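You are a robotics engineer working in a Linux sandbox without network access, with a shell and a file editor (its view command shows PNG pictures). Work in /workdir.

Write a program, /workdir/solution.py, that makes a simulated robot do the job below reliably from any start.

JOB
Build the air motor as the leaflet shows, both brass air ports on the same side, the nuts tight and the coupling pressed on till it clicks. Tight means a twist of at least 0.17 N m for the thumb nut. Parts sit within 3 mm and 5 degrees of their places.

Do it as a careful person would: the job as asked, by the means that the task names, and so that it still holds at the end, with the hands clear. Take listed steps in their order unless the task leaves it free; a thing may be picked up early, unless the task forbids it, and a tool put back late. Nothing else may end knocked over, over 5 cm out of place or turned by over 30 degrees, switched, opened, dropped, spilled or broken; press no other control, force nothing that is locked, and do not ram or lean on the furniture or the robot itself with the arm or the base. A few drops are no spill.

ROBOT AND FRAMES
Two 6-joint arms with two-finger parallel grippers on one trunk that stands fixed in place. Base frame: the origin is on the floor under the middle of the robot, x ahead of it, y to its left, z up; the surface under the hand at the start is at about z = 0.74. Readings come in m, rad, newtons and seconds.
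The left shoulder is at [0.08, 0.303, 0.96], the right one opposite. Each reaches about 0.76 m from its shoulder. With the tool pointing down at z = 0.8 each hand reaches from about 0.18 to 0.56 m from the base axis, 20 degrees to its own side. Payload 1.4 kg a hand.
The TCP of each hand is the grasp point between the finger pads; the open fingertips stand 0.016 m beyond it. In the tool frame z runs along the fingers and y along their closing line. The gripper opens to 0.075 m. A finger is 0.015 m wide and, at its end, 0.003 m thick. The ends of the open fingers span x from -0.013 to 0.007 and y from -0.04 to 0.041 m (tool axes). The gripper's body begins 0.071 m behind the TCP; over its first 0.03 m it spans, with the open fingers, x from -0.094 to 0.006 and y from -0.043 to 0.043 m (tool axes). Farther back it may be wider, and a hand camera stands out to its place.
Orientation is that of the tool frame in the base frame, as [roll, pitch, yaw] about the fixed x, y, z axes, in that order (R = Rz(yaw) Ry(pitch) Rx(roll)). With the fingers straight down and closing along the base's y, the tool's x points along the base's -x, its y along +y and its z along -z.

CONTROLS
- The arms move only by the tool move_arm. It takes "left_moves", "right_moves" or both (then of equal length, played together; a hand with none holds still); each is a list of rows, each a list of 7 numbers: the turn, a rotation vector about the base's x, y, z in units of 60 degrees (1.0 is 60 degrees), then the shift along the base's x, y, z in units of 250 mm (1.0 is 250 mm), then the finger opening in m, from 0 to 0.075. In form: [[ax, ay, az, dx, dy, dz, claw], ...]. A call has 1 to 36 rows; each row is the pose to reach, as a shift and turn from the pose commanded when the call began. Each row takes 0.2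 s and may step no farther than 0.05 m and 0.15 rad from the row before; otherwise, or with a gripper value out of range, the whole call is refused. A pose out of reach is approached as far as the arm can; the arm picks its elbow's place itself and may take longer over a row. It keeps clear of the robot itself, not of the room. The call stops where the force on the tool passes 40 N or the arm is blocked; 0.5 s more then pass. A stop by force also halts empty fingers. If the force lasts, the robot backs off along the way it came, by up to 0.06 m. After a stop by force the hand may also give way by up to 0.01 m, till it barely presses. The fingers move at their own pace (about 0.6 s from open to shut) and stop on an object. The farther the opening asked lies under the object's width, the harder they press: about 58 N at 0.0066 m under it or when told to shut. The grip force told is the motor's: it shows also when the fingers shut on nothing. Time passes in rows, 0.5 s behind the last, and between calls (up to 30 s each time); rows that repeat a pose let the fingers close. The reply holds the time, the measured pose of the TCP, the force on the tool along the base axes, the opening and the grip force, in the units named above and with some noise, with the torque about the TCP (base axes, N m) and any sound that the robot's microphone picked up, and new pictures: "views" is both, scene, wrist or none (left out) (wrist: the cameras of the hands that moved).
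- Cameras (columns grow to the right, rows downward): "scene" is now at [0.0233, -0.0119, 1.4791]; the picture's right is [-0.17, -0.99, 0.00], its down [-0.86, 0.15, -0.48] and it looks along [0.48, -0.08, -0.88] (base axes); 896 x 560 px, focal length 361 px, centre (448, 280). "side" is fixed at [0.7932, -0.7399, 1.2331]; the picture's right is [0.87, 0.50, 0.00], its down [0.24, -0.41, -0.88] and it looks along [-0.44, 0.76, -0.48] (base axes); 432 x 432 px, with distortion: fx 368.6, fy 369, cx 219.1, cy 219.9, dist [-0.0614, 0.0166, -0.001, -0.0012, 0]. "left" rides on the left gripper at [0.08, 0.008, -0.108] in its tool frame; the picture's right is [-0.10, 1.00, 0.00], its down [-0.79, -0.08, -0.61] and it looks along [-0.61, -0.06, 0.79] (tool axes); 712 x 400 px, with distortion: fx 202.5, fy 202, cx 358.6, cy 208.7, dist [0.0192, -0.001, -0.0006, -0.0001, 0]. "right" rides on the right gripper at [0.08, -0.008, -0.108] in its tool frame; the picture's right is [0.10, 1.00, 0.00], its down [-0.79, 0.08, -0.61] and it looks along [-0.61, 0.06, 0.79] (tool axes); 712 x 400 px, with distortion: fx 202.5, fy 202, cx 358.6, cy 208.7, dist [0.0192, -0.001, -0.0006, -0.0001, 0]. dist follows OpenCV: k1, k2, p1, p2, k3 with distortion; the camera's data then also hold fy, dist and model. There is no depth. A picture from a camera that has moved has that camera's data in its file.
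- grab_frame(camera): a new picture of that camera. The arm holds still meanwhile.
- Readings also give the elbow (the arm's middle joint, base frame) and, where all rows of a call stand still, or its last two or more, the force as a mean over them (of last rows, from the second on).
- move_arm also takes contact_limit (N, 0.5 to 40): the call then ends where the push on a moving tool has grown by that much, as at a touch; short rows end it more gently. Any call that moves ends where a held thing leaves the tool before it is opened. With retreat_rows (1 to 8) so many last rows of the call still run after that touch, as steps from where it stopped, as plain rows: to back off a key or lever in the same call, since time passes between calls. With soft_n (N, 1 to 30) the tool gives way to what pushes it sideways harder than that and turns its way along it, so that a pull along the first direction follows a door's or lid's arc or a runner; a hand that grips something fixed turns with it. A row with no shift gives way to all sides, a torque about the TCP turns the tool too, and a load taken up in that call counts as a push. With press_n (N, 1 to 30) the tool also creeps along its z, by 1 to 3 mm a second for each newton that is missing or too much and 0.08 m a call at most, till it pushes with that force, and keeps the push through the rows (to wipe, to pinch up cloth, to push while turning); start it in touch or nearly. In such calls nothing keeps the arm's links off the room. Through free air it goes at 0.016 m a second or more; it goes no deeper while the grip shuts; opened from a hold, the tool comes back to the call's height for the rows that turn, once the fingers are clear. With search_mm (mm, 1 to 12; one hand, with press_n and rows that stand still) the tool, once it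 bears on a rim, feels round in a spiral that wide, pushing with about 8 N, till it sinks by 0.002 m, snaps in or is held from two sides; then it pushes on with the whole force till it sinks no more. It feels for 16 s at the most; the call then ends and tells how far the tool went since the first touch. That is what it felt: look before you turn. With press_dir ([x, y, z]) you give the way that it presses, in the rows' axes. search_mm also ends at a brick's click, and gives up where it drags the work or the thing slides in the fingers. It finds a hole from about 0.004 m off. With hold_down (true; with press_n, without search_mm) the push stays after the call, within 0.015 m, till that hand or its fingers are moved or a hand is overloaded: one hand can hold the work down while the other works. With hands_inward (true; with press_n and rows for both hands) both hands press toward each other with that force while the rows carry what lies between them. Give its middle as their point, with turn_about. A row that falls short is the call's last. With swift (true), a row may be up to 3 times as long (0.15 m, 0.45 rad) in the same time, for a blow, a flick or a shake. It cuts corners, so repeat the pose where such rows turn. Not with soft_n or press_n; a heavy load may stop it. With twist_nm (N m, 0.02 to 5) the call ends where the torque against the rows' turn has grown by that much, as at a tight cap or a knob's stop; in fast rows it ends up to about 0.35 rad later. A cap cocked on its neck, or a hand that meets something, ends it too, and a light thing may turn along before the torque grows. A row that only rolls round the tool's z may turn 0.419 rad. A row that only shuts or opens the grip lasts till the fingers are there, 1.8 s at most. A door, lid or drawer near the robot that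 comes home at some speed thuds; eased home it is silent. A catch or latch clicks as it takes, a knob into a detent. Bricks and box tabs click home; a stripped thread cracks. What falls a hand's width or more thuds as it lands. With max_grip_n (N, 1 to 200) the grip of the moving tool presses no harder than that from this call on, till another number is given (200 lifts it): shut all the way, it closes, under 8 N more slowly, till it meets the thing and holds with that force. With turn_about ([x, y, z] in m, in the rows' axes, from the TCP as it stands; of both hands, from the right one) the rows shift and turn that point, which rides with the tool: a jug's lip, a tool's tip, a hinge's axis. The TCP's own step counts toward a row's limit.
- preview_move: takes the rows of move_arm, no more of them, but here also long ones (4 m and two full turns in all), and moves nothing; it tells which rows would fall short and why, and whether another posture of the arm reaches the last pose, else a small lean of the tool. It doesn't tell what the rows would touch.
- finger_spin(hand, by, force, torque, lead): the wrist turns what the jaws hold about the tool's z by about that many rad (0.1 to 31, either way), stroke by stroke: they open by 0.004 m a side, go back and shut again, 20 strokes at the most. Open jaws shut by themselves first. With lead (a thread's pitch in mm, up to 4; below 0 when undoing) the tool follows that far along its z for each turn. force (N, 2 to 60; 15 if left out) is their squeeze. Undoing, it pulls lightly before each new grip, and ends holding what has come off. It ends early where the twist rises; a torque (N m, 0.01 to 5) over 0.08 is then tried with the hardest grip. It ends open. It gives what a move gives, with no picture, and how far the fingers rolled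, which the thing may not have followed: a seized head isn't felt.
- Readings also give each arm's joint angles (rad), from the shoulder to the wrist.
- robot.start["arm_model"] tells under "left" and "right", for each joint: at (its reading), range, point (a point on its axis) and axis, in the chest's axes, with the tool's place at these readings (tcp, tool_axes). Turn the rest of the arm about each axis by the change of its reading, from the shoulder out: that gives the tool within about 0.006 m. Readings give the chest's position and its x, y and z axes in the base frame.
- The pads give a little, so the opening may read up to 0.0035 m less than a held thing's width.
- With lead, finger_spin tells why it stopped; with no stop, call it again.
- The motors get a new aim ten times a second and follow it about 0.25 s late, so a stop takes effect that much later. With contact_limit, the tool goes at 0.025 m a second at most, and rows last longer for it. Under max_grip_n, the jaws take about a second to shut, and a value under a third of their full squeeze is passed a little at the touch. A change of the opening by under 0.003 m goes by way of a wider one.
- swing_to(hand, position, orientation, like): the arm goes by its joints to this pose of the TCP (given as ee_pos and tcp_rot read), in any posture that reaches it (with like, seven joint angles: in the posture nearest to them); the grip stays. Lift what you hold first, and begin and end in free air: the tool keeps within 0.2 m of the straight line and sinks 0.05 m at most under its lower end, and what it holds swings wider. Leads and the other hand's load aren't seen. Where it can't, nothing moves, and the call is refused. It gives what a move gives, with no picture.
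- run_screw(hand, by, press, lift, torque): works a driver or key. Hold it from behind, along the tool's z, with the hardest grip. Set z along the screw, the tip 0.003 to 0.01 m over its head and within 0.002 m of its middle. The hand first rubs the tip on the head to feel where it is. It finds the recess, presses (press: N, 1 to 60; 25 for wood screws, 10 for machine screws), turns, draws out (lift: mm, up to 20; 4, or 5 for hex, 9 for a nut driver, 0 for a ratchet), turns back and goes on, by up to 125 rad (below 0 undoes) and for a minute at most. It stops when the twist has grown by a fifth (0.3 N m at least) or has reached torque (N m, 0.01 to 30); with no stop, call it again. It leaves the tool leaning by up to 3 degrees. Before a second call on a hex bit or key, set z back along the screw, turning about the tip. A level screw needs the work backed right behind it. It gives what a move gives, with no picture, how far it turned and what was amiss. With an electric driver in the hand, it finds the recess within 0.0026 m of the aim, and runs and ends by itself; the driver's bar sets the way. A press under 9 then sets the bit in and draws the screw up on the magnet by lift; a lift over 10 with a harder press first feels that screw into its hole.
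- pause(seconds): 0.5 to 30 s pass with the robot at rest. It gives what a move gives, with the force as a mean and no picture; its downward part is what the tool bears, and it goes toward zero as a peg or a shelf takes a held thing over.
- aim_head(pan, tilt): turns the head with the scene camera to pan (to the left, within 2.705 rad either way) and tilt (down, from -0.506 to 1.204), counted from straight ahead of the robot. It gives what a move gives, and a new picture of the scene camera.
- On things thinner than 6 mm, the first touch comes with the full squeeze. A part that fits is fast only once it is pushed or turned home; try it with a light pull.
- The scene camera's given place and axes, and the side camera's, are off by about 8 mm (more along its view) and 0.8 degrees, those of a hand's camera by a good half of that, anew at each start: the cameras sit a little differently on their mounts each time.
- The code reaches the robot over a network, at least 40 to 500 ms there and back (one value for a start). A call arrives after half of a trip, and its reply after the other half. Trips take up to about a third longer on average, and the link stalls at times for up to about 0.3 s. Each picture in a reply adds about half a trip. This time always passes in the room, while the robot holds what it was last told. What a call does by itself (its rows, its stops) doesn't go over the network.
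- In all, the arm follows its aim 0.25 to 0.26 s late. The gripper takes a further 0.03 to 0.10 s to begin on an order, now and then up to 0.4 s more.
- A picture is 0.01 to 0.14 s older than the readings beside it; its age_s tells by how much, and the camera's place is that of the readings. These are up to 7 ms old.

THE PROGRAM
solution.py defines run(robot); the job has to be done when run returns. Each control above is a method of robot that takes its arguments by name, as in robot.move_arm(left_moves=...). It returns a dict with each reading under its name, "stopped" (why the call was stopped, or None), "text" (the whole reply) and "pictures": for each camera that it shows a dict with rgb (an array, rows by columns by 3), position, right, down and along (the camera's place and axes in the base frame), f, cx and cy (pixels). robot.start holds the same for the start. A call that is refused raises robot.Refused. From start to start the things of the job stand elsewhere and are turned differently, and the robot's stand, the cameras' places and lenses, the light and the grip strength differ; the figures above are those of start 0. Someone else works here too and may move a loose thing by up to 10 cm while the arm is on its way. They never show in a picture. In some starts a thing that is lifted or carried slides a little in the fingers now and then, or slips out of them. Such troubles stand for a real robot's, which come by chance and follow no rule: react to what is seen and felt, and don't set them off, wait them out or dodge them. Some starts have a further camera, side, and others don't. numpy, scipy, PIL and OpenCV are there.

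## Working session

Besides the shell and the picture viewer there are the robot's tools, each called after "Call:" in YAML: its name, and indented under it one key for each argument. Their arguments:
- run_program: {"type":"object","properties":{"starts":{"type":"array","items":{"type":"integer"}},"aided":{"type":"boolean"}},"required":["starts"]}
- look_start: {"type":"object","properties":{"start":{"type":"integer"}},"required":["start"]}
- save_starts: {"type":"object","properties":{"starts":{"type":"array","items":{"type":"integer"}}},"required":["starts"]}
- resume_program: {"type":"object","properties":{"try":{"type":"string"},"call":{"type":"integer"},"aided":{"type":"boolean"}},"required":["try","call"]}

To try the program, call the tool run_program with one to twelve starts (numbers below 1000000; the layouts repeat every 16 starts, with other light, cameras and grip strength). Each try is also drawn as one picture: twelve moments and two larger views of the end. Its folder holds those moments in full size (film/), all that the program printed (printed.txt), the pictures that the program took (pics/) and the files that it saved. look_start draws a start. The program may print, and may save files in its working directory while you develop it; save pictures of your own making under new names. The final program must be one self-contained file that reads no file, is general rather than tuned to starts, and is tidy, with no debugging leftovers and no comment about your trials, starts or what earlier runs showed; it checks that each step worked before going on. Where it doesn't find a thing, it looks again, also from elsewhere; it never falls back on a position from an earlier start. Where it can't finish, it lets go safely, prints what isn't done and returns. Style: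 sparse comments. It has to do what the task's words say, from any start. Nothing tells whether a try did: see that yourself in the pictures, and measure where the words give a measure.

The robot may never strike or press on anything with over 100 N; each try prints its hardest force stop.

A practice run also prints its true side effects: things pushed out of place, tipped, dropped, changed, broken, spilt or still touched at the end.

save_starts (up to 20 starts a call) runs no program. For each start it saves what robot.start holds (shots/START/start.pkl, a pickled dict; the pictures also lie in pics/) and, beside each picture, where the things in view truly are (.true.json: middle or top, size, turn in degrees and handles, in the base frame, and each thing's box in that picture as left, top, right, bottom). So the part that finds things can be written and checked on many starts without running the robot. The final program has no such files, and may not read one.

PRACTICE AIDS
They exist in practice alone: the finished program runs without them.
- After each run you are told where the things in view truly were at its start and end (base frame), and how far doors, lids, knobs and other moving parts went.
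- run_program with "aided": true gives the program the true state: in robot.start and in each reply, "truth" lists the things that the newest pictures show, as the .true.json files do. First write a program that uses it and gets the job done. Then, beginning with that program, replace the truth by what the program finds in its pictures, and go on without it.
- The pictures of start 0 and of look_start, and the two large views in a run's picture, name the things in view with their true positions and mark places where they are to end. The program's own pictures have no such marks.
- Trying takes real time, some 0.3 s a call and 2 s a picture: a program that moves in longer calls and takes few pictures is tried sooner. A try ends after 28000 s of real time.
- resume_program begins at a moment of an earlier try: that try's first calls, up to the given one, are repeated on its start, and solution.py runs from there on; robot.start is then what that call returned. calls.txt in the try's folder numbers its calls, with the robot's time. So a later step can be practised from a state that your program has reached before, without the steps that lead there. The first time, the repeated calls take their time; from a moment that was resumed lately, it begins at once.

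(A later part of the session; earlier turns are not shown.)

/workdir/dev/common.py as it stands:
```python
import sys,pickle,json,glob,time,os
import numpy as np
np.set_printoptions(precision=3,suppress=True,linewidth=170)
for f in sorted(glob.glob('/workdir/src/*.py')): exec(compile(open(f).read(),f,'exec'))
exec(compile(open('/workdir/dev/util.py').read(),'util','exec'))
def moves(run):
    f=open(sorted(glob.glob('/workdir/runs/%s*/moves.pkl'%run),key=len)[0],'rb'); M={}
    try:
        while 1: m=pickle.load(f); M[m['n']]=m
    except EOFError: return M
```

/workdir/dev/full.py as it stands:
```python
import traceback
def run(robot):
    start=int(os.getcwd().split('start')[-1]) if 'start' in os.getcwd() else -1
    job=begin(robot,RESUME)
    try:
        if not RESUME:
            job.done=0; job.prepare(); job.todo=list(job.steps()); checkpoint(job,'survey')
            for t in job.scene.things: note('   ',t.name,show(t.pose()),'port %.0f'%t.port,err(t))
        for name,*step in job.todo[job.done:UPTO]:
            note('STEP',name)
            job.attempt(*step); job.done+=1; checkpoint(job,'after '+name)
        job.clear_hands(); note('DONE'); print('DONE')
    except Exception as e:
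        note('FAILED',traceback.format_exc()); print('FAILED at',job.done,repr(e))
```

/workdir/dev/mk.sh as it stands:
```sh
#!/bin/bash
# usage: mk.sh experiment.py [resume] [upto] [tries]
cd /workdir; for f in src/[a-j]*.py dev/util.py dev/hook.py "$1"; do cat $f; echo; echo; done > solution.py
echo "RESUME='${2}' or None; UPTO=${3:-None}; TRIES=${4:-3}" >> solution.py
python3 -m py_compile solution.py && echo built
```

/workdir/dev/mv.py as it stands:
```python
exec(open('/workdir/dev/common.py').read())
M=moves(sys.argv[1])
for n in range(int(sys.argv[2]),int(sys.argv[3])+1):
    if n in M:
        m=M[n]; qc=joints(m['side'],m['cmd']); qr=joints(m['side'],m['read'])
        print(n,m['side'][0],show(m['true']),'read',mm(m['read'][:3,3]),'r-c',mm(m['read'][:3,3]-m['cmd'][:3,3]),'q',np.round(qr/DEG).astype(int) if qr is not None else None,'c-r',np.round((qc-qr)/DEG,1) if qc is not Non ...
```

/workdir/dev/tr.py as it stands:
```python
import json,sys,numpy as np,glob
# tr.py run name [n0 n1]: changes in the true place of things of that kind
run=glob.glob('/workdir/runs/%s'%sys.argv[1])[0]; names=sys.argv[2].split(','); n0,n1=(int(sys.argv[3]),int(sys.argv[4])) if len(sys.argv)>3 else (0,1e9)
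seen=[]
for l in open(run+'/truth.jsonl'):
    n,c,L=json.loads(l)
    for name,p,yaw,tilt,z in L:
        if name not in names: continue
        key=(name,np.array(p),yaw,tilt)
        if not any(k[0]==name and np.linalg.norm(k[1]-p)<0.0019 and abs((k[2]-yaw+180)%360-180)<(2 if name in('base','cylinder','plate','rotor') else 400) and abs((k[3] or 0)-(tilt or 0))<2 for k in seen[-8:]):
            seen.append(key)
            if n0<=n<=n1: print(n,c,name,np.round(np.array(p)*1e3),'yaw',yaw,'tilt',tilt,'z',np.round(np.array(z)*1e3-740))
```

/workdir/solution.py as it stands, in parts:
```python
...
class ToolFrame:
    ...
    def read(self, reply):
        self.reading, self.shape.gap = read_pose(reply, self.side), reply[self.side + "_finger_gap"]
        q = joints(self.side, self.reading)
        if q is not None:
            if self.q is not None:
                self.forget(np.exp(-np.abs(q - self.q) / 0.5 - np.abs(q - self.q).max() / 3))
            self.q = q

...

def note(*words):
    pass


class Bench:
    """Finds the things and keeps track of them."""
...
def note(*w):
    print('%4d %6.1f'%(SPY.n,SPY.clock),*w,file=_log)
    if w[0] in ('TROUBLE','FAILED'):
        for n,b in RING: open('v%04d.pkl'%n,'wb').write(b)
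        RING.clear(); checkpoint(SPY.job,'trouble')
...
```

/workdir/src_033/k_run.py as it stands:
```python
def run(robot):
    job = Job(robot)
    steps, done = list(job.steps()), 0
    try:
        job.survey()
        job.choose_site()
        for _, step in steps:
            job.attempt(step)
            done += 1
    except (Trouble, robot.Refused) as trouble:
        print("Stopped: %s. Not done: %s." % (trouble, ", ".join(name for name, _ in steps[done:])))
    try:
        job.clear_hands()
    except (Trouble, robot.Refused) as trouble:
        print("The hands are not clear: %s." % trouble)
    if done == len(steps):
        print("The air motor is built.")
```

```bash
cd /workdir && cat src/j_job.py src/k_run.py; cat dev/util.py
```

```text
# ---------------------------------------------------------------- the job

class Seat:
    """Where a kind of part belongs on another. Heights are over that place, in mm: the part first meets something at
    `entry`, is lowered by `stages`, and may be left under `enough`. It ends with the given play (mm, degrees)."""

    def __init__(self, kind, on, place, entry, stages, enough, play, tilts=(-15, 30), turn=0.0, headings=AROUND):
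        self.kind, self.on, self.rel, self.play = kind, on, pose(rz(turn), np.array(place) * MM), spread(*play)
        self.entry, self.stages, self.enough = entry * MM, np.array(stages) * MM, enough * MM
        self.tilts, self.headings, self.rise = tilts, headings, self.entry - self.stages[-1] + 0.02
        self.thing = self.arm = self.hold = self.turn = None

    def pose(self):
        return self.on.pose() @ self.rel

    def targets(self):
        turns = np.arange(0, 2 * np.pi - 0.01, SHAPES[self.kind].period or 2 * np.pi)
        return spun([shifted(self.pose(), UP * self.stages[-1])], turns)

    def over(self, height, offset=(0, 0), turn=0.0):
        """The tool's pose that holds the part at a height. The rotor keeps to the middle of the bore till it is low."""
        T = self.pose() @ self.turn @ pose(rz(turn), [*offset, height]) @ inv(self.thing.rel)
        return shifted(T, self.on.pose()[:3, 1] * 0.002 * ramp(height, 0.01, 0.013) * (self.kind == "rotor"))

    def height(self):
        return (inv(self.pose()) @ self.thing.pose())[2, 3]

    def filled(self):
        """Whether the part has got there and is out of the fingers."""
        return bool(self.thing) and self.thing is not self.arm.held \
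            and norm((inv(self.pose()) @ self.thing.pose())[:2, 3]) < 0.006


PITCH, LEAD_IN, TIGHT = 1 * MM, 6 * MM, 0.44
ROLL_STIFFNESS = 7.0
TRIES = 6


class Job(Hands):
    # ------------------------------------------------------------ lowering a part into its seat

    def loose(self, kind):
        return min((t for t in self.scene.all(kind) if t not in self.built),
                   key=lambda t: (t.parent is self.world, t is not self.sought, norm(t.pose()[:2, 3] - [0.3, 0])))

    def see_both(self, arm):
        marks = self.landmarks(arm.held)
        if not set(self.see_held(arm, *marks, watch=self.base)) & set(marks):
            self.sought = self.base
            raise Trouble("the motor is not where it was")

    def carry_to(self, seat):
        seat.thing = None
        plan = self.fetch(self.loose(seat.kind), seat.targets, seat.rise, seat.tilts, seat.headings)
        seat.thing, seat.arm, seat.hold = plan.thing, plan.arm, plan.target @ plan.hold
        seat.turn = pose(rz(heading(inv(seat.pose()) @ plan.target)))
        T = seat.over(seat.entry + 0.02)
        plan.arm.other.park()
        plan.arm.travel([T, *plan.arm.raised(T, self.motor_top() + 0.012)][-1])
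        self.see_both(plan.arm)

    def line_up(self, seat):
        """Brings the part to rest just over the opening."""
        arm = seat.arm
        for _ in range(3):
            arm.line(seat.over(seat.entry + 0.016))
            arm.trim = -STICK * UP
            arm.sink(seat.over(seat.entry + 0.009), 0.8)
            arm.sink(seat.over(seat.entry + 0.005), 0.6)
            self.see_both(arm)
            if norm(arm.miss(seat.over(seat.entry + 0.005))) < 0.003:
                break
        arm.sink(seat.over(seat.entry + 0.003), 0.5)
        arm.sink(seat.over(seat.entry + 0.0015), 0.5)
        note("  lined up", mm(arm.miss(seat.over(seat.entry + 0.0015))), state(arm))

    def wiggle(self, arm, at, radius, turn, push):
        """Pushes down while circling and twisting about the pose at(offset, turn), which frees a part from a chamfer."""
        angles = np.arange(19) * np.pi / 3
        radii = radius * np.minimum(angles / (2 * np.pi), 1) * np.minimum((angles[-1] - angles) / 3, 1)
        poses = [at(r * rz(a)[:2, 0], turn * np.sin(a * 2 / 3)) for a, r in zip(angles, radii)]
        self.base.loosen(spread([0.7, 0.7, 0], [0, 0, 1]))
        arm.follow([shifted(T, arm.trim * [1, 1, 0]) for T in poses], push=push)

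    def lower(self, seat, height):
        """Lets the part down to a height. Says whether it got there."""
        arm, near = seat.arm, height + min(0.002, 0.4 * (seat.enough - seat.stages[-1]))
        arm.sink(seat.over(height), step=0.003)
        note("  lower", seat.kind, mm(height), mm((inv(seat.pose()) @ seat.thing.pose())[:3, 3]), state(arm))
        for radius, goal in ((0.002, near), (0.004, max(near, seat.enough))):
            if seat.height() > goal:
                self.wiggle(arm, lambda *way: seat.over(height, *way), radius, (1.5 if seat.thing.shape.period else 6) * DEG, 2)
                note("  wiggle", mm(radius), mm((inv(seat.pose()) @ seat.thing.pose())[:3, 3]), state(arm))
        return seat.height() < height + 0.002

    def insert(self, seat):
        """Fetches a part and lowers it as far as it goes. It stays in the fingers."""
        self.carry_to(seat)
        for _ in range(3):
            self.line_up(seat)
            for height in seat.stages:
                if not self.lower(seat, height):
                    break
            if seat.height() < seat.enough:
                return
            seat.thing.loosen(spread([0.4, 0, 0.4], [0, 1.5, 0]), seat.arm.pose())
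        raise Trouble("the %s does not go in" % seat.kind)

    def leave(self, seat):
        self.release(seat.arm, seat.arm.grip.narrow)
        self.lift(seat.arm, 0.03)

    def assume(self, seat, height=0.0):
        """Takes it that the part is at a height over its seat."""
        seat.thing.reset(seat.on, seat.rel @ pose(None, UP * height), seat.play)
        if seat.thing not in self.built:
            self.built.append(seat.thing)

    def inspect(self, arm, seat, height=0.0):
        """How far the part stands over that height, as a hand's camera sees it; infinite if it is not there."""
        thing, cocks = seat.thing, seat.kind == "bearing"
        if not arm or norm(arm.pose()[:3, 3] - seat.pose()[:3, 3]) > 0.16:
            arm = self.peek(seat.pose()[:3, 3], 0 if arm else 40 * DEG)
        self.assume(seat, height)
        self.base.loosen(spread([0.7, 0.7, 0], [0, 0, 0.7]))
        thing.loosen(spread([0.2, 0.2, 4], [6, 6, 0] if cocks else [1.5, 1.5, 0]))
        found = arm.look(thing, *self.landmarks(thing), watch=self.base)
        rel = inv(seat.pose()) @ thing.pose()
        note("INSPECT", thing.name, thing in found, show(rel))
        return rel[2, 3] - height + cocks * thing.shape.radius * np.sin(lean(rel)) if thing in found else np.inf

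    def confirm(self, seat, most, height=0.0):
        """Makes sure that a part that was left is down in its seat. If not, it counts as loose again."""
        if self.inspect(seat.arm, seat, height) > most and self.inspect(None, seat, height) > most:
            self.sought, seat.thing = seat.thing, None
            self.built.remove(self.sought)
            self.sought.attach(self.world)
            raise Trouble("the %s is not in its seat" % seat.kind)
        self.assume(seat, height)

    def press(self, seat, axes, top, opening, force, radius=0.0):
        """Pushes with the fingertips toward the height top over a seat. Says whether they got there."""
        arm = seat.arm

        def goal(height, offset=(0, 0)):
            return pose(axes, apply(seat.pose(), [*offset, top + height]) - 0.016 * axes[:, 2])

        self.assume(seat)
        if norm(arm.miss(goal(0.022))[:2]) > 0.02:
            arm.other.park()
            arm.travel(arm.raised(goal(0), self.motor_top() + 0.025)[-1], opening)
        arm.line(goal(0.022), opening)
        arm.look(*self.landmarks(seat.thing), watch=self.base)
        arm.trim = -STICK * UP
        arm.sink(goal(0.014), 0.8)
        with suppress(Stopped):
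            arm.sink(goal(0), step=0.004)
            arm.sink(goal(0), push=force, step=0.008)
            if radius:
                self.wiggle(arm, lambda offset, _: goal(0, offset), radius, 0, force)
        down = arm.miss(goal(0))[2] > -0.0025
        note("  press", mm(arm.miss(goal(0))), state(arm))
        arm.relax()
        self.lift(arm, 0.03)
        return down

    # ------------------------------------------------------------ the steps

    def choose_site(self):
        """The motor is built where both hands reach it, its ports facing away, so that each can work at one stud."""
        def cost(spot):
            return 8 * norm(spot[:2] - [0.34, 0]) + sum(1 + 9 * ("rack" in t.name) for t in self.in_the_way(spot))

        self.site = pose(rz(np.pi / 2), min(np.array(block((0.32, 0.34, 0.36), np.linspace(-0.04, 0.04, 5), [TABLE])), key=cost))

    def in_the_way(self, spot):
        return [t for t in self.scene.things if not t.rides_on(self.base)
                and norm(apply(t.pose(), t.shape.skin)[:, :2] - spot[:2]).min() < 0.05 + 0.5 * t.shape.height]

    def place_base(self):
        d = twist(self.site, self.base.pose())
        if norm(d[:3]) > 0.03 or norm(d[3:]) > 20 * DEG:
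            for thing in self.in_the_way(self.site[:3, 3]):
                if "rack" not in thing.name:
                    self.set_aside(thing)
            self.set_down(self.fetch(self.base, lambda: [self.site], 0.025))
        if not self.built and self.face_port(self.base):
            raise Trouble("the port of the base is on the other side")
        self.built = self.built or [self.base]

    def fit_part(self, seat):
        if not seat.filled():
            self.insert(seat)
            with suppress(Stopped):
                seat.arm.sink(seat.over(0), push=seat.arm.load + 3)
            note("  home", mm(seat.height()), state(seat.arm))
            self.leave(seat)
        self.confirm(seat, 0.003)

    def fit_bearing(self, seat):
        if not seat.filled():
            self.insert(seat)
            self.leave(seat)
        for force, radius in ((6, 0), (14, 0.0015), (20, 0.0025)):
            down = self.press(seat, tool_axes(heading(seat.hold) + np.pi), 0.008, 0.016, force, radius)
            seat.arm.fingers(0.04)
            if down and self.inspect(seat.arm, seat) < 0.0035:
                return self.assume(seat)
        self.confirm(seat, 0.003)

    @staticmethod
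    def turn_for(rotor, slot):
        """The turn of the rotor that brings a slot to the wide side of the bore."""
        return wrap((slot + 1) * np.pi / 2 - heading(rotor.rel))

    def turn_rotor(self, rotor, slot, offset=0.0):
        by = self.turn_for(rotor, slot) + offset
        if abs(by) < 8 * DEG:
            return
        plan = plan_carry(self.scene, self.arms, rotor, [rotor.pose() @ pose(rz(by))], 0.02, (0, 0), [SHAFT], sweep=by)
        if not plan:
            raise Trouble("no hand can turn the rotor")
        arm = plan.arm
        note("TURN", by / DEG, arm.side)
        self.come_to(plan)
        self.close_on(arm, rotor, SHAFT)
        hold, start = inv(rotor.pose()) @ arm.pose(), arm.pose()
        try:
            arm.follow([rotor.pose() @ pose(rz(a)) @ hold for a in np.linspace(0, by, 2 + int(abs(by) / 0.13))[1:]])
        finally:
            rotor.turn(rz(heading(arm.pose()) - heading(start)))
            rotor.loosen(spread([0.2, 0.2, 0.1], [0.3, 0.3, 3]))
            self.base.loosen(spread([0.5, 0.5, 0], [0, 0, 0.7]))
        arm.relax()
        arm.fingers(SHAFT.wide)
        self.lift(arm)
        arm.look(rotor, *self.landmarks(rotor), watch=self.base)
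        note("  rotor", show(rotor.rel))

    def fit_vane(self, seat, slot):
        rotor = seat.on

        def cost(offset):
            total, by = 2 * offset ** 2, self.turn_for(rotor, slot) + offset
            for a in (by - 5 * DEG, by + 5 * DEG):
                targets = [rotor.pose() @ pose(rz(a)) @ inv(rotor.pose()) @ T for T in seat.targets()]
                plan = total < np.inf and plan_carry(self.scene, self.arms, self.loose("vane"), targets, seat.rise, seat.tilts)
                total += plan.cost / 2 if plan else np.inf
            return total + 0.3 * (abs(by) > 8 * DEG)

        if not seat.filled():
            self.turn_rotor(rotor, slot, min(np.array([0, 20, -20, 35, -35, 48, -48]) * DEG, key=cost))
            self.insert(seat)
            self.leave(seat)
        if self.inspect(seat.arm, seat) > 0.005:
            self.press(seat, seat.hold[:3, :3], 0.042, 0.001, 3)
            self.confirm(seat, 0.005)
        self.assume(seat)

    def start_nut(self, seat):
        if not seat.filled():
            self.insert(seat)
            seat.arm.sink(seat.over(LEAD_IN), push=2)
            self.leave(seat)
        self.confirm(seat, 0.003, LEAD_IN)

    def nut_on(self, seat):
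        return seat.thing, self.left if seat.pose()[1, 3] > self.base.pose()[1, 3] else self.right

    @staticmethod
    def on_nut(nut, yaw):
        return pose(None, nut.pose()[:3, 3]) @ NUT.tool(yaw, 0)

    def roll(self, arm, nut, to, lead=0.0, **options):
        """Turns the hand round the nut's axis to a heading. Returns the reply and how far it went clockwise."""
        out = np.arctan2(*arm.outward(nut.pose())[1::-1])

        def now():
            return out + wrap(heading(arm.pose()) + np.pi - out)

        start = now()
        steps = np.linspace(start, to, 2 + int(abs(to - start) / 0.135))[1:]
        reply = arm.follow([shifted(self.on_nut(nut, a), UP * lead * (a - start) / (2 * np.pi)) for a in steps], **options)
        return reply, start - now()

    def grip_nut(self, arm, nut, yaw):
        self.roll(arm, nut, yaw)
        self.base.loosen(spread([0.7, 0.7, 0], [0, 0, 2]))
        if nut not in arm.look(nut, *self.landmarks(nut), watch=self.base):
            raise Trouble("the nut is not to be seen")
        arm.line(self.on_nut(nut, yaw))
        self.close_on(arm, nut, NUT)

    @staticmethod
    def free_nut(arm):
        arm.relax()
        arm.fingers(NUT.wide)

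    def stroke(self, arm, nut, first, last, twist_nm):
        """One turn of the nut by the fingers. Says whether the twist rose."""
        self.grip_nut(arm, nut, first)
        reply, turned = self.roll(arm, nut, last, PITCH, push=5, twist_nm=twist_nm)
        nut.rel = shifted(nut.rel, -UP * PITCH * turned / (2 * np.pi))
        nut.loosen(spread([0, 0, 0.1], 0))
        note("  stroke", round(turned / DEG), "height", mm(nut.rel[2, 3] - 0.07), state(arm))
        self.free_nut(arm)
        return bool(reply["stopped"])

    def reach_nut(self, arm, nut, yaw, alone):
        self.come_to(Plan(0, arm, nut, NUT, inv(nut.pose()) @ self.on_nut(nut, yaw), None), alone)

    def run_nut_down(self, seat):
        """Spins a nut till it is about a turn from the plate."""
        nut, arm = self.nut_on(seat)
        out = np.arctan2(*arm.outward(nut.pose())[1::-1])

        def span():
            ends = []
            for sign in (1, -1):
                ways = out + sign * np.arange(0, 125, 5) * DEG
                ends.append(ways[max(0, np.argmin([arm.reach(self.on_nut(nut, a)) > 0.09 for a in ways] + [0]) - 1)])
            return ends

        self.reach_nut(arm, nut, out, True)
        for _ in range(30):
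            first, last = span()
            spare = (nut.rel[2, 3] - 0.07 - 0.6 * MM) / PITCH * 2 * np.pi
            if spare < 0.6 or self.stroke(arm, nut, first, max(last, first - spare), 0.28):
                return self.clear_hands()
        raise Trouble("the nut does not run down")

    def hold_motor(self, arm):
        plan = plan_carry(self.scene, [arm], self.base, [self.base.pose()], 0.025, (59, 61), [FLANKS])
        if not plan:
            raise Trouble("no hand can hold the motor")
        note("HOLD", show(self.base.pose() @ plan.hold))
        self.come_to(plan)
        self.close_on(arm, self.base, FLANKS)
        arm.relax()
        self.base.loosen(spread([1.5, 1.5, 0], [0, 0, 2]))
        arm.look(*self.landmarks(self.base), watch=self.base)

    def tighten(self, seat):
        """One hand holds the motor by its flanks while the other turns the nut home."""
        nut, arm = self.nut_on(seat)
        self.hold_motor(arm.other)
        middle = wrap(heading(arm.other.pose()) + np.pi / 2, np.pi) + np.sign(SHOULDER[arm.side][1]) * 33 * DEG
        first, last = middle + 29 * DEG, middle - 29 * DEG
        self.reach_nut(arm, nut, first, False)
        for _ in range(30):
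            if self.stroke(arm, nut, first, last, 0.28) and self.pull_tight(arm, nut, first, last):
                break
        else:
            raise Trouble("the nut does not get tight")
        seated = self.inspect(arm, seat) < 0.0025
        self.clear_hands()
        if not seated:
            raise Trouble("the nut jams above the plate")

    def pull_tight(self, arm, nut, first, last):
        """Winds up the soft wrist by the angle that the wanted twist takes, till the nut follows no more."""
        self.grip_nut(arm, nut, first)
        twists, angle = [], TIGHT / ROLL_STIFFNESS + 0.9 * DEG
        while len(twists) < 30 and wrap(heading(arm.pose()) + np.pi - last) > 0:
            reply = arm.follow([self.on_nut(nut, heading(arm.pose()) + np.pi - angle)], hold=4)
            twists.append(reply[arm.side + "_torque"][2])
            note("  tight %.1f %.2f" % (heading(arm.pose()) / DEG, twists[-1]), "holder", reply[arm.other.side + "_torque"][2], "lag %.2f" % (rotvec(arm.command[:3, :3] @ arm.tool.reading[:3, :3].T)[2] / DEG))
            if len(twists) > 2 and (np.mean(twists[-2:]) > TIGHT or max(twists[-3:]) < 0.55 * TIGHT):
                break
        self.free_nut(arm)
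        return np.mean(twists[-2:]) > 0.9 * TIGHT

    def fit_coupling(self, seat):
        self.insert(seat)
        arm, clicked = seat.arm, False
        for push in np.arange(4, 32, 3):
            with suppress(Stopped):
                arm.sink(seat.over(max(0, seat.height() - 0.002)), push=push, step=0.01)
            note("  push", push, mm(seat.height()), state(arm))
            if clicked:
                break
            clicked = "snap" in arm.reply["text"] or "click" in arm.reply["text"]
        here = arm.pose()
        with suppress(Stopped):
            for share in (0.6, 0.3, 0):
                arm.follow([here], push=share * push, hold=0)
        if not clicked and seat.height() > 0.001:
            raise Trouble("the coupling did not click")
        self.release(arm, arm.grip.narrow)
        self.assume(seat)

    def steps(self):
        """The steps of the leaflet, each as its name, a method and the arguments."""
        base, rotor = self.base, self.scene.all("rotor")[0]
        yield "placing the base", self.place_base
        yield "the lower bearing", self.fit_bearing, Seat(
            "bearing", base, [0, 0, 8], 8, (4,), 5.6, ([0.15, 0.15, 0.1], 0.2), (-15, 38), headings=(0, np.pi))
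        yield "the cylinder", self.fit_part, Seat(
            "cylinder", base, [0, 0, 16], 66, (60, 48, 36, 24, 12, 4, 0), 5, ([0.4, 0.4, 0.1], [0.1, 0.1, 0.7]))
        yield "the rotor", self.fit_part, Seat(
            "rotor", base, [0, 0, 7.3], 39.5, (33, 22, 13, 10, 4, 0), 5, ([0.4, 0.4, 0.2], [0.3, 0.3, 2]), turn=np.pi / 2)
        for slot in range(4):
            a = -slot * np.pi / 2
            yield "vane %d" % (slot + 1), self.fit_vane, Seat(
                "vane", rotor, rz(a) @ [15, 0, 8.7], 39.5, (33.5, 26, 20), 28, ([1.2, 0.2, 0.3], [0.5, 1.5, 2]), (30, 65), a), slot
        for slot in (4, 5):
            yield "turning the vanes in", self.turn_rotor, rotor, slot
        yield "the end plate", self.fit_part, Seat(
            "plate", base, [0, 0, 56], 28.5, (25, 20, 12, 4, 0), 5, ([0.5, 0.5, 0.1], [0.1, 0.1, 0.9]))
        yield "the upper bearing", self.fit_bearing, Seat(
            "bearing", base, [0, 0, 62], 22.5, (17, 9.5), 16, ([0.5, 0.5, 0.1], 0.2), (-15, 45))
        nuts = [Seat("nut", base, [x, 0, 70], 12, (6.5,), 9.5, ([0.15, 0.15, 0.3], 0.1), (-15, 45)) for x in STUDS]
        for name, step in (("starting", self.start_nut), ("running down", self.run_nut_down), ("tightening", self.tighten)):
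            for number, seat in enumerate(nuts):
                yield "%s nut %d" % (name, number + 1), step, seat
        yield "the coupling", self.fit_coupling, Seat(
            "coupling", base, [0, 0, 72], 12.5, (8,), 10.5, ([0.5, 0.5, 0.3], 0.5), (0, 10))

    def prepare(self):
        for number in range(2):
            with suppress(Trouble):
                self.survey(number)
                break
        else:
            self.survey(2)
        self.choose_site()

    def attempt(self, step, *arguments):
        """Does a step. After a failure the bench is looked over, and the step is tried in another way."""
        for number in range(TRIES):
            try:
                if number:
                    self.clear_hands(GRIPS if number % 2 else ["vane"])
                    self.take_stock()
                self.place_base()
                step(*arguments)
                break
            except Exception as trouble:
                note("TROUBLE", repr(trouble), "" if isinstance(trouble, Trouble) else traceback.format_exc())
                if number == TRIES - 1:
                    raise
                for arm in self.arms:
                    arm.failures.append(arm.pose())
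        self.left.failures, self.right.failures, self.sought = [], [], None
def run(robot):
    job, todo = Job(robot), [("the whole motor",)]
    try:
        job.prepare()
        todo = list(job.steps())
        while todo:
            job.attempt(*todo[0][1:])
            todo.pop(0)
    except Exception as trouble:
        print("Stopped, since %s. Not done: %s." % (trouble, ", ".join(step[0] for step in todo)))
    for last in (False, False, True):
        try:
            job.clear_hands()
            break
        except Exception as trouble:
            if last:
                print("The hands are not clear, since %s." % trouble)
    if not todo:
        print("The air motor is built.")
def draw(v,outs,s=2,box=None):
    im=cv2.resize(v.rgb[...,::-1],None,fx=s,fy=s,interpolation=cv2.INTER_CUBIC)
    for o,rel in outs:
        for p,w in zip(v.pixels(apply(rel,o.P)),o.weight): cv2.circle(im,tuple(np.round(((p+0.5)*s-0.5)*16).astype(int).tolist()),8*(s>3)+4,(0,0,255) if w>=1 else (0,255,255),-1,cv2.LINE_AA,4)
    return im if box is None else im[box[1]*s:box[3]*s,box[0]*s:box[2]*s]
def truth(r):
    T={}
    for t in r['truth']: T.setdefault(t['name'].split()[-1],[]).append(t)
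    return T
def f6(d): return np.round(np.asarray(d)*[1e3,1e3,1e3,57.3,57.3,57.3],1).tolist()
def mm(p): return np.round(np.asarray(p)*1e3,1).tolist()
def show(T): return '%s yaw %.1f lean %.1f'%(mm(T[:3,3]),heading(T)/DEG,lean(T)/DEG)
class Fx:
    def __init__(s,T,shape=None,name=''): s.T=T; s.shape=shape; s.name=name
    def pose(s): return s.T
import pickle,io,time,json,os
class _P(pickle.Pickler):
    def persistent_id(s,o):
        if isinstance(o,Shape): return 'shape:'+[k for k,v in SHAPES.items() if v is o][0]
        if type(o).__name__=='Spy': return 'robot:'
        if isinstance(o,type) and globals().get(o.__name__) is o and o.__module__==Scene.__module__: return 'class:'+o.__name__
        if isinstance(o,View): o.maps={}; o.__dict__.pop('oriented',None); o.__dict__.pop('tone',None)
class _U(pickle.Unpickler):
    robot=None
    def persistent_load(s,p):
        k,n=p.split(':'); return SHAPES[n] if k=='shape' else globals()[n] if k=='class' else s.robot
def save(o,path):
    with open(path,'wb') as f: _P(f).dump(o)
def load(path,robot=None):
    with open(path,'rb') as f:
        u=_U(f); u.robot=robot; return u.load()
```

```bash
cd /workdir && cat > dev/clean.py <<'EOF'
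"""Builds the final solution.py from src/: drops the note lines."""
import glob,re,ast,sys
parts=[]
for f in sorted(glob.glob('/workdir/src/[a-k]*.py')):
    s=open(f).read()
    s=s.replace('def note(*words):\n    pass\n\n\n','')
    s=''.join(l for l in s.splitlines(True) if not re.match(r'\s*note\(',l))
    parts.append(s.strip('\n')+'\n')
s='\n\n'.join(parts)
ast.parse(s)
assert 'note(' not in s
open(sys.argv[1] if len(sys.argv)>1 else '/workdir/solution.py','w').write(s)
print('clean',len(s.splitlines()),'lines')
EOF
python3 dev/clean.py w/clean.py && python3 -m pyflakes w/clean.py 2>&1 | head; dev/mk.sh dev/full.py "" None 6
```

```text
clean 2265 lines
python3.13: No module named pyflakes
built
```

Call:
run_program:
  starts: [19,23,16]
  aided: true

```text
start 19: the program ran to its end; ended at 1823 s after 1067 calls; force stops 0; side effects: none; picture: runs/035_start19/film.png
truly, at the start (base frame, m): motor base middle [0.469, 0.176, 0.781], turned -123.0 degrees; motor cylinder middle [0.357, 0.1, 0.76], turned 72.0 degrees; slotted rotor middle [0.384, 0.301, 0.779], turned 124.0 degrees; end plate middle [0.501, -0.305, 0.747], turned -34.0 degrees; ball bearing middle [0.569, 0.261, 0.765], turned -87.0 degrees; ball bearing middle [0.575, 0.195, 0.77], turned -90.0 degrees; fibre vane middle [0.57, -0.1, 0.765], turned 0.0 degrees; fibre vane middle [0.57, -0.14, 0.765], turned 0.0 degrees; fibre vane middle [0.57, -0.18, 0.765], turned 0.0 degrees; fibre vane middle [0.57, -0.22, 0.765], turned 0.0 degrees; thumb nut middle [0.411, -0.13, 0.753], turned 176.0 degrees; thumb nut middle [0.505, -0.138, 0.753], turned -20.0 degrees; drive coupling middle [0.759, 0.297, 0.756], turned 156.0 degrees
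truly, at the end (base frame, m): motor base middle [0.338, -0.02, 0.781], turned 82.0 degrees; motor cylinder middle [0.338, -0.02, 0.776], turned 82.0 degrees; slotted rotor middle [0.336, -0.019, 0.786], turned 175.0 degrees; end plate middle [0.336, -0.02, 0.803], turned 82.0 degrees; ball bearing middle [0.336, -0.019, 0.806], turned 116.0 degrees; ball bearing middle [0.336, -0.019, 0.752], turned -177.0 degrees; fibre vane middle [0.334, -0.034, 0.775], turned 84.0 degrees; fibre vane middle [0.321, -0.018, 0.775], turned -10.0 degrees; fibre vane middle [0.337, -0.007, 0.775], turned -97.0 degrees; fibre vane middle [0.349, -0.021, 0.775], turned 174.0 degrees; thumb nut middle [0.332, -0.051, 0.823], turned 105.0 degrees; thumb nut middle [0.341, 0.012, 0.823], turned -75.0 degrees; drive coupling middle [0.336, -0.019, 0.828], turned 25.0 degrees
DONE

start 23: the program ran to its end; ended at 1790 s after 936 calls; force stops 0; side effects: none; picture: runs/035_start23/film.png
truly, at the start (base frame, m): motor base middle [0.504, -0.004, 0.781], turned -161.0 degrees; motor cylinder middle [0.542, 0.105, 0.76], turned -1.0 degrees; slotted rotor middle [0.362, 0.329, 0.779], turned 73.0 degrees; end plate middle [0.409, -0.201, 0.747], turned -102.0 degrees; ball bearing middle [0.524, 0.281, 0.76], turned -89.0 degrees; ball bearing middle [0.525, 0.195, 0.77], turned -90.0 degrees; fibre vane middle [0.52, -0.1, 0.765], turned 0.0 degrees; fibre vane middle [0.52, -0.14, 0.765], turned 0.0 degrees; fibre vane middle [0.52, -0.18, 0.765], turned 0.0 degrees; fibre vane middle [0.52, -0.22, 0.765], turned 0.0 degrees; thumb nut middle [0.477, -0.291, 0.753], turned 66.0 degrees; thumb nut middle [0.617, -0.362, 0.753], turned 103.0 degrees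; drive coupling middle [0.686, 0.227, 0.756], turned -179.0 degrees; leaflet middle [0.74, -0.053, 0.873], turned -89.0 degrees
truly, at the end (base frame, m): motor base middle [0.34, -0.002, 0.781], turned 93.0 degrees; motor cylinder middle [0.34, -0.002, 0.776], turned 93.0 degrees; slotted rotor middle [0.338, -0.002, 0.786], turned 89.0 degrees; end plate middle [0.338, -0.002, 0.803], turned -87.0 degrees; ball bearing middle [0.338, -0.002, 0.806], turned -87.0 degrees; ball bearing middle [0.338, -0.002, 0.752], turned -98.0 degrees; fibre vane middle [0.338, -0.015, 0.775], turned 89.0 degrees; fibre vane middle [0.325, -0.002, 0.775], turned -3.0 degrees; fibre vane middle [0.339, 0.011, 0.775], turned -91.0 degrees; fibre vane middle [0.351, -0.002, 0.775], turned 179.0 degrees; thumb nut middle [0.34, -0.034, 0.823], turned 27.0 degrees; thumb nut middle [0.337, 0.03, 0.823], turned 118.0 degrees; drive coupling middle [0.338, -0.002, 0.828], turned 78.0 degrees
DONE

start 16: the program ran to its end; ended at 415 s after 236 calls; force stops 0; side effects: none; picture: runs/035_start16/film.png
truly, at the start (base frame, m): motor base middle [0.398, -0.231, 0.781], turned 7.0 degrees; motor cylinder middle [0.491, -0.011, 0.76], turned -147.0 degrees; slotted rotor middle [0.643, 0.226, 0.779], turned -76.0 degrees; end plate middle [0.235, -0.333, 0.747], turned 13.0 degrees; ball bearing middle [0.525, 0.145, 0.77], turned -90.0 degrees; ball bearing middle [0.525, 0.095, 0.77], turned -90.0 degrees; fibre vane middle [0.52, -0.2, 0.765], turned 0.0 degrees; fibre vane middle [0.52, -0.24, 0.765], turned 0.0 degrees; fibre vane middle [0.52, -0.28, 0.765], turned 0.0 degrees; fibre vane middle [0.52, -0.32, 0.765], turned 0.0 degrees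; thumb nut middle [0.624, -0.144, 0.753], turned -10.0 degrees; thumb nut middle [0.628, -0.325, 0.753], turned -129.0 degrees; drive coupling middle [0.392, -0.086, 0.756], turned 109.0 degrees
truly, at the end (base frame, m): motor base middle [0.34, 0.003, 0.781], turned 90.0 degrees; motor cylinder middle [0.34, 0.004, 0.776], turned 90.0 degrees; slotted rotor middle [0.689, 0.229, 0.758], turned -86.0 degrees; end plate middle [0.235, -0.333, 0.747], turned 13.0 degrees; ball bearing middle [0.525, 0.145, 0.77], turned -90.0 degrees; ball bearing middle [0.339, 0.003, 0.752], turned -135.0 degrees; fibre vane middle [0.52, -0.2, 0.765], turned 0.0 degrees; fibre vane middle [0.52, -0.24, 0.765], turned 0.0 degrees; fibre vane middle [0.52, -0.28, 0.765], turned 0.0 degrees; fibre vane middle [0.52, -0.32, 0.765], turned 0.0 degrees; thumb nut middle [0.624, -0.144, 0.753], turned -10.0 degrees; thumb nut middle [0.628, -0.325, 0.753], turned -129.0 degrees; drive coupling middle [0.392, -0.086, 0.756], turned 109.0 degrees; leaflet middle [0.788, -0.035, 0.873], turned -98.0 degrees
FAILED at 3 Trouble('the rotor is not where it was')
```

```bash
cd /workdir; grep -n "TROUBLE\|FOUND\|MOVED\|FAILED\|RELAY\|FLIP" runs/035_start19/dev.log | cut -c1-220; echo ---; grep -n "TROUBLE\|FOUND\|MOVED\|FAILED\|RELAY\|FLIP" runs/035_start23/dev.log | cut -c1-220; echo ---;  sed -n '/STEP the rotor/,$p' runs/035_start16/dev.log | cut -c1-240
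```

```text
565: 994 1722.2 RELAY
569:1003 1734.7   MOVED coupling coupling [0.9, -1.9, -0.2, -0.0, 0.0, 0.9] 1.24 > 1.22
572:1006 1737.8   MOVED coupling coupling [0.4, 1.9, -0.5, -0.0, 0.0, -1.3] 1.23 > 1.23
---
310: 506  915.5   MOVED base plate [-1.3, -1.1, 0.1, -0.0, -0.0, 8.0] 1.19 > 0.91
485: 869 1683.6 RELAY
---
 138  253.5 STEP the rotor
 138  253.5 PICK rotor left 3.42 [641.3, 224.5, 810.6] yaw 179.6 lean 149.7 [340.5, 5.7, 818.2] yaw 74.6 lean 150.0
 141  263.6   look l 0.2s roto* 0.74/0.39/1  | drot [1.2, 0.8, 0.7, -0.0, -0.1, 0.1] Ero[3.0, -1.5, -0.7] z0-77 y1
 144  266.8   look l 0.2s roto* 0.69/0.38/4  | drot [1.0, 0.2, -1.1, -0.0, -0.0, 0.1] Ero[3.1, -1.5, -0.7] z0-77 y1
 148  271.1   look l 0.2s  MISS rotor | drot [0.0, 0.0, 0.0, 0.0, 0.0, 0.0] Ero[-42.9, -4.5, 20.3] z-3-39 t90 y11
 150  272.9   look l 0.2s  MISS rotor | drot [0.0, 0.0, 0.0, 0.0, 0.0, 0.0] Ero[-42.9, -4.5, 20.3] z-3-39 t90 y11
 150  272.9 TROUBLE Trouble('the rotor is not where it was') 
 150  272.9 CHECKPOINT 150 trouble
 155  283.5   look h 1.7s plat* 0.90/0.89/0 cyli* 0.90/0.65/0 bear* 0.81/0.56/0 coup* 0.90/0.45/0 nut* 0.90/0.66/0 nut* 0.90/0.68/0 bear 0.70/0.17/0 base 0.81/0.11/0 vane 0.87/0.25/0 vane* 0.90/0.44/0 vane* 0.87/0.44/0 vane* 0.90/0.37/0 van
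 155  283.5   FOUND rotor [646.2, 224.5, 739.7] yaw 14.6 lean 0.3 -> [653.6, 224.3, 758.0] yaw 168.1 lean 90.0 1.08
 155  283.5   look h 0.5s roto* 0.76/0.64/0  | drot [0.0, 0.0, 0.0, -0.0, 0.0, -0.0] Ero[3.2, -2.3, -0.1] z-3-39 t90 y-16
 159  293.0   look l 0.3s roto* 0.43/0.54/1  | drot [-0.2, 0.8, 0.6, 0.3, -0.1, -0.0] Ero[3.3, -2.2, -0.1] z-3-39 t90 y-14
 159  293.0 RELAY
 159  293.0 PICK rotor left 2.68 [680.0, 226.1, 766.0] yaw -176.8 lean 140.0 [358.8, 202.0, 766.0] yaw 120.0 lean 140.0
 161  295.8   look l 0.3s roto* 0.42/0.48/2  | drot [-0.4, -1.2, 0.5, 0.0, -0.1, -0.1] Ero[3.4, -2.1, -0.1] z-3-39 t90 y-13
 164  299.1   look l 0.2s  MISS rotor | drot [0.0, 0.0, 0.0, 0.0, 0.0, 0.0] Ero[3.4, -2.1, -0.1] z-3-39 t90 y-13
 166  300.9   look l 0.2s  MISS rotor | drot [0.0, 0.0, 0.0, 0.0, 0.0, 0.0] Ero[3.4, -2.1, -0.1] z-3-39 t90 y-13
 166  300.9 TROUBLE Trouble('the rotor is not where it was') 
 166  300.9 CHECKPOINT 166 trouble
 171  311.8   look h 1.7s plat* 0.90/0.90/0 cyli* 0.90/0.66/0 bear* 0.79/0.56/0 coup* 0.91/0.46/0 nut* 0.88/0.66/0 bear 0.70/0.16/0 nut* 0.91/0.68/0 roto* 0.76/0.65/0 base 0.79/0.11/0 vane 0.86/0.25/0 vane* 0.90/0.43/0 vane* 0.87/0.45/0 van
 175  320.3   look l 0.2s roto* 0.43/0.54/0  | drot [0.0, 0.3, 0.3, -0.0, -0.0, -0.0] Ero[3.4, -2.1, -0.1] z-3-39 t90 y-11
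 175  320.3 RELAY
 175  320.3 PICK rotor left 3.69 [680.1, 226.3, 766.0] yaw -176.8 lean 140.0 [358.8, 202.0, 766.0] yaw 120.0 lean 140.0
 177  322.7   look l 0.2s roto* 0.44/0.48/1  | drot [-0.8, -0.2, 0.8, 0.1, -0.1, -0.0] Ero[3.5, -2.0, -0.1] z-3-39 t90 y-10
 180  325.9   look l 0.2s  MISS rotor | drot [0.0, 0.0, 0.0, 0.0, 0.0, 0.0] Ero[3.5, -2.0, -0.1] z-3-39 t90 y-10
 182  327.6   look l 0.2s  MISS rotor | drot [0.0, 0.0, 0.0, 0.0, 0.0, 0.0] Ero[3.5, -2.0, -0.1] z-3-39 t90 y-10
 182  327.6 TROUBLE Trouble('the rotor is not where it was') 
 182  327.6 CHECKPOINT 182 trouble
 187  338.6   look h 1.1s plat* 0.90/0.90/0 cyli* 0.89/0.66/0 bear* 0.78/0.56/0 coup* 0.91/0.46/0 bear 0.71/0.16/0 nut* 0.87/0.65/0 nut* 0.92/0.69/0 roto* 0.76/0.65/0 base 0.79/0.11/0 vane 0.87/0.25/0 vane* 0.90/0.43/0 vane* 0.88/0.45/0 van
 191  346.5   look l 0.2s  MISS rotor | drot [0.0, 0.0, 0.0, 0.0, 0.0, 0.0] Ero[3.4, -2.0, -0.1] z-3-39 t90 y-10
 193  349.3   look l 0.2s roto* 0.54/0.54/1  | drot [-0.9, -0.3, 1.0, 0.0, -0.2, -0.1] Ero[3.5, -1.9, -0.1] z-3-39 t90 y-6
 193  349.3 RELAY
 193  349.3 PICK rotor left 4.72 [680.2, 226.4, 766.0] yaw -176.9 lean 140.1 [358.8, 202.0, 766.0] yaw 120.0 lean 140.0
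 195  351.9   look l 0.2s roto* 0.43/0.49/4  | drot [0.1, 1.9, 0.7, -0.2, -0.0, 0.0] Ero[3.6, -1.8, -0.1] z-3-39 t90 y-5
 198  355.0   look l 0.2s  MISS rotor | drot [0.0, 0.0, 0.0, 0.0, 0.0, 0.0] Ero[3.6, -1.8, -0.1] z-3-39 t90 y-5
 200  356.7   look l 0.2s  MISS rotor | drot [0.0, 0.0, 0.0, 0.0, 0.0, 0.0] Ero[3.6, -1.8, -0.1] z-3-39 t90 y-5
 200  356.7 TROUBLE Trouble('the rotor is not where it was') 
 200  356.7 CHECKPOINT 200 trouble
 205  367.0   look h 1.3s plat* 0.90/0.90/0 cyli* 0.90/0.66/0 bear* 0.78/0.56/0 coup* 0.91/0.46/0 nut* 0.88/0.66/0 nut* 0.91/0.68/0 bear 0.71/0.17/0 roto* 0.76/0.65/0 base 0.80/0.11/0 vane 0.87/0.25/0 vane* 0.90/0.42/0 vane* 0.88/0.44/0 van
 209  375.4   look l 0.2s  MISS rotor | drot [0.0, 0.0, 0.0, 0.0, 0.0, 0.0] Ero[3.5, -1.9, -0.1] z-3-39 t90 y-6
 211  378.1   look l 0.2s roto* 0.57/0.54/0  | drot [-0.9, -0.4, 0.8, 0.0, -0.1, -0.1] Ero[3.5, -1.8, -0.1] z-3-39 t90 y-3
 211  378.1 RELAY
 211  378.1 PICK rotor left 5.73 [680.2, 226.5, 766.0] yaw -176.9 lean 140.1 [358.8, 202.0, 766.0] yaw 120.0 lean 140.0
 213  380.7   look l 0.2s roto* 0.44/0.48/3  | drot [0.3, 1.9, 0.6, -0.2, -0.0, 0.0] Ero[3.6, -1.7, -0.1] z-3-39 t90 y-3
 216  383.7   look l 0.3s  MISS rotor | drot [0.0, 0.0, 0.0, 0.0, 0.0, 0.0] Ero[3.6, -1.7, -0.1] z-3-39 t90 y-3
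 218  385.6   look l 0.2s  MISS rotor | drot [0.0, 0.0, 0.0, 0.0, 0.0, 0.0] Ero[3.6, -1.7, -0.1] z-3-39 t90 y-3
 218  385.6 TROUBLE Trouble('the rotor is not where it was') 
 218  385.6 CHECKPOINT 218 trouble
 223  395.9   look h 1.6s plat* 0.90/0.90/0 cyli* 0.89/0.66/0 bear* 0.79/0.56/0 coup* 0.91/0.46/0 nut* 0.87/0.65/0 nut* 0.91/0.69/0 bear 0.71/0.16/0 roto* 0.75/0.65/0 base 0.80/0.11/0 vane 0.87/0.25/0 vane* 0.91/0.43/0 vane* 0.88/0.45/0 van
 227  404.7   look l 0.2s  MISS rotor | drot [0.0, 0.0, 0.0, 0.0, 0.0, 0.0] Ero[3.6, -1.8, -0.1] z-3-39 t90 y-3
 229  407.5   look l 0.3s roto* 0.54/0.52/1  | drot [-0.9, -1.0, 0.8, 0.0, -0.2, -0.1] Ero[3.6, -1.8, -0.1] z-3-39 t90 y0
 229  407.5 RELAY
 229  407.5 PICK rotor left 6.74 [680.3, 226.6, 766.0] yaw -176.9 lean 140.1 [358.8, 202.0, 766.0] yaw 120.0 lean 140.0
 231  410.3   look l 0.2s roto* 0.45/0.47/5  | drot [0.5, 2.3, 0.4, -0.2, 0.0, 0.1] Ero[3.6, -1.7, -0.1] z-3-39 t90 y-0
 234  413.5   look l 0.2s  MISS rotor | drot [0.0, 0.0, 0.0, 0.0, 0.0, 0.0] Ero[3.6, -1.7, -0.1] z-3-39 t90 y-0
 236  415.3   look l 0.2s  MISS rotor | drot [0.0, 0.0, 0.0, 0.0, 0.0, 0.0] Ero[3.6, -1.7, -0.1] z-3-39 t90 y-0
 236  415.3 TROUBLE Trouble('the rotor is not where it was') 
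 236  415.3 CHECKPOINT 236 trouble
 236  415.3 FAILED Traceback (most recent call last):
  File "solution.py", line 2391, in run
    job.attempt(*step); job.done+=1; checkpoint(job,'after '+name)
    ~~~~~~~~~~~^^^^^^^
  File "solution.py", line 2268, in attempt
    step(*arguments)
    ~~~~^^^^^^^^^^^^
  File "solution.py", line 2025, in fit_part
    self.insert(seat)
    ~~~~~~~~~~~^^^^^^
  File "solution.py", line 1930, in insert
    self.carry_to(seat)
    ~~~~~~~~~~~~~^^^^^^
  File "solution.py", line 1886, in carry_to
    plan = self.fetch(self.loose(seat.kind), seat.targets, seat.rise, seat.tilts, seat.headings)
  File "solution.py", line 1805, in fetch
    self.set_aside(thing, way)
    ~~~~~~~~~~~~~~^^^^^^^^^^^^
  File "solution.py", line 1787, in set_aside
    self.move(plan)
    ~~~~~~~~~^^^^^^
  File "solution.py", line 1735, in move
    self.pick(plan)
    ~~~~~~~~~^^^^^^
  File "solution.py", line 1671, in pick
    self.come_to(plan)
    ~~~~~~~~~~~~^^^^^^
  File "solution.py", line 1641, in come_to
    check(0.01)
    ~~~~~^^^^^^
  File "solution.py", line 1625, in check
    raise Trouble("the %s is not where it was" % thing.name)
<run_path>.Trouble: the rotor is not where it was

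 236  415.3 CHECKPOINT 236 trouble
```

View /workdir/runs/035_start16/film.png

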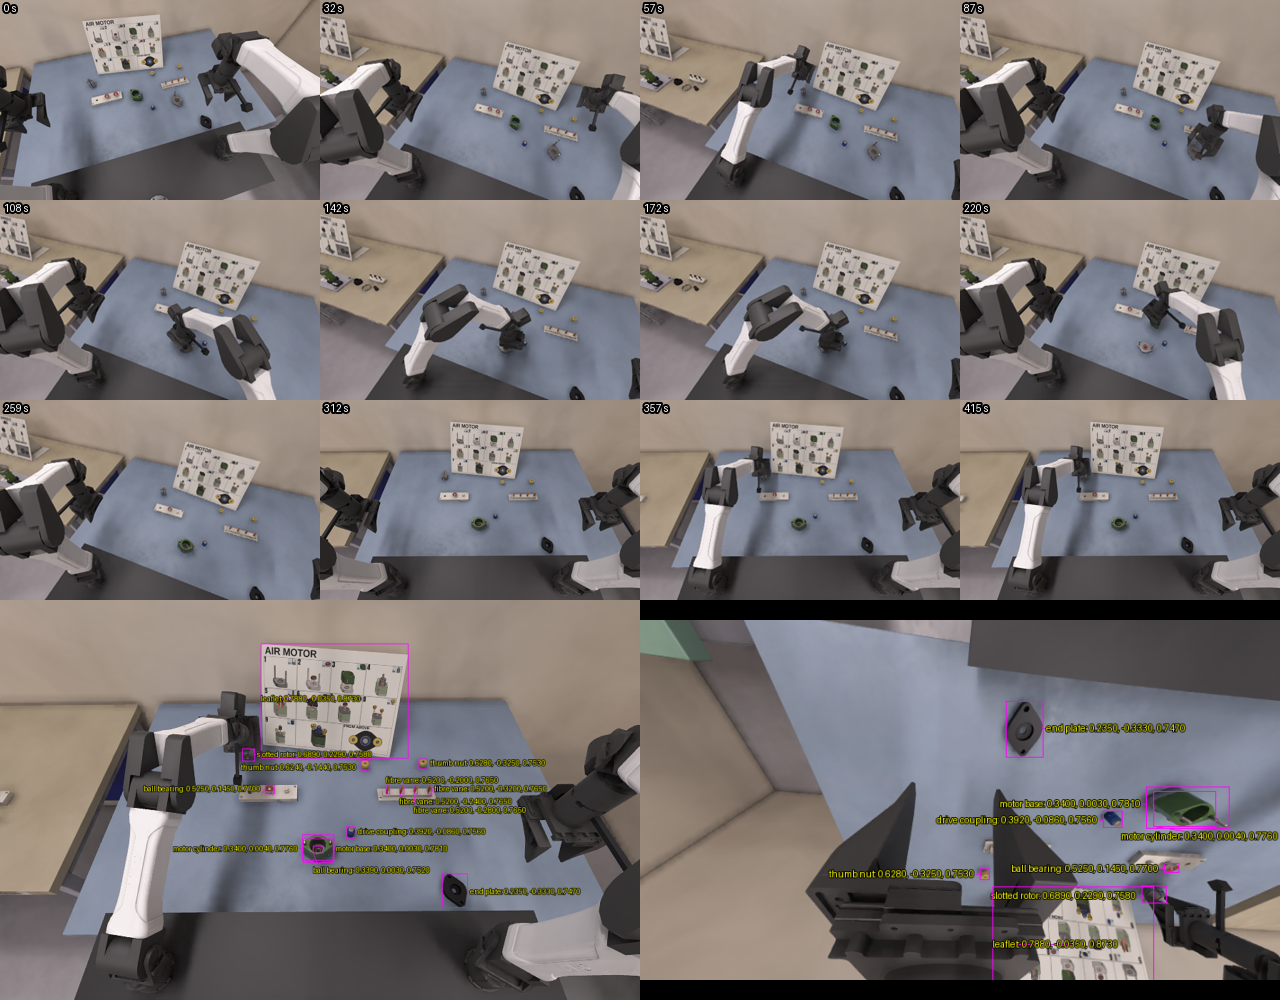

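```bash
cd /workdir && python3 dev/mv.py runs/035_start16 138 150; python3 dev/tr.py runs/035_start16 rotor 135 152; cat dev/mont.py; ls runs/035_start16 | head -80 | tr '\n' ' '
```

```text
import sys,cv2,numpy as np,glob
# mont.py run n1 n2 ... [box=x0,y0,x1,y1 in original px] [s=scale] [raw=1] [c=cols]
run=sorted(glob.glob('/workdir/runs/%s*'%sys.argv[1]))[0]; o=dict(a.split('=') for a in sys.argv[2:] if '=' in a); ns=[int(a) for a in sys.argv[2:] if '=' not in a]
box=[int(v) for v in o.get('box','276,120,436,260').split(',')]; s=float(o.get('s',3)); c=int(o.get('c',3)); ims=[]
for n in ns:
    if 'raw' in o:
        p=sorted(glob.glob(run+'/raw%04d.png'%n))[0]; im=cv2.imread(p); k=1
    else: im=cv2.imread(run+'/o%04d.jpg'%n); k=2
    im=cv2.resize(im[box[1]*k:box[3]*k,box[0]*k:box[2]*k],None,fx=s/k,fy=s/k,interpolation=cv2.INTER_CUBIC if s>=k else cv2.INTER_AREA)
    if 'g' in o: im=(255*(im/255.)**float(o['g'])).astype(np.uint8)
    cv2.putText(im,str(n),(4,14),0,0.5,(255,255,255)); ims.append(im)
while len(ims)%c: ims.append(ims[0]*0)
cv2.imwrite('/workdir/w/a.png',np.vstack([np.hstack(ims[i:i+c]) for i in range(0,len(ims),c)]))
calls.txt ck138.pkl ck150.pkl ck166.pkl ck182.pkl ck200.pkl ck218.pkl ck236.pkl ck29.pkl ck53.pkl ck98.pkl dev.log film film.png moves.pkl o0003.jpg o0004.jpg o0006.jpg o0008.jpg o0010.jpg o0012.jpg o0014.jpg o0016.jpg o0019.jpg o0021.jpg o0023.jpg o0025.jpg o0027.jpg o0029.jpg o0032.jpg o0035.jpg o0039.jpg o0042.jpg o0044.jpg o0047.jpg o0053.jpg o0056.jpg o0059.jpg o0063.jpg o0066.jpg o0068.jpg o0072.jpg o0081.jpg o0091.jpg o0098.jpg o0101.jpg o0104.jpg o0108.jpg o0111.jpg o0115.jpg o0118.jpg o0120.jpg o0124.jpg o0138.jpg o0141.jpg o0144.jpg o0148.jpg o0150.jpg o0155.jpg o0159.jpg o0161.jpg o0164.jpg o0166.jpg o0171.jpg o0175.jpg o0177.jpg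 o0180.jpg o0182.jpg o0187.jpg o0191.jpg o0193.jpg o0195.jpg o0198.jpg o0200.jpg o0205.jpg o0209.jpg o0211.jpg o0213.jpg o0216.jpg o0218.jpg Traceback (most recent call last):
  File "/workdir/dev/mv.py", line 2, in <module>
    M=moves(sys.argv[1])
  File "<string>", line 7, in moves
IndexError: list index out of range
Traceback (most recent call last):
  File "/workdir/dev/tr.py", line 3, in <module>
    run=glob.glob('/workdir/runs/%s'%sys.argv[1])[0]; names=sys.argv[2].split(','); n0,n1=(int(sys.argv[3]),int(sys.argv[4])) if len(sys.argv)>3 else (0,1e9)
        ~~~~~~~~~~~~~~~~~~~~~~~~~~~~~~~~~~~~~~~~~^^^
IndexError: list index out of range
```

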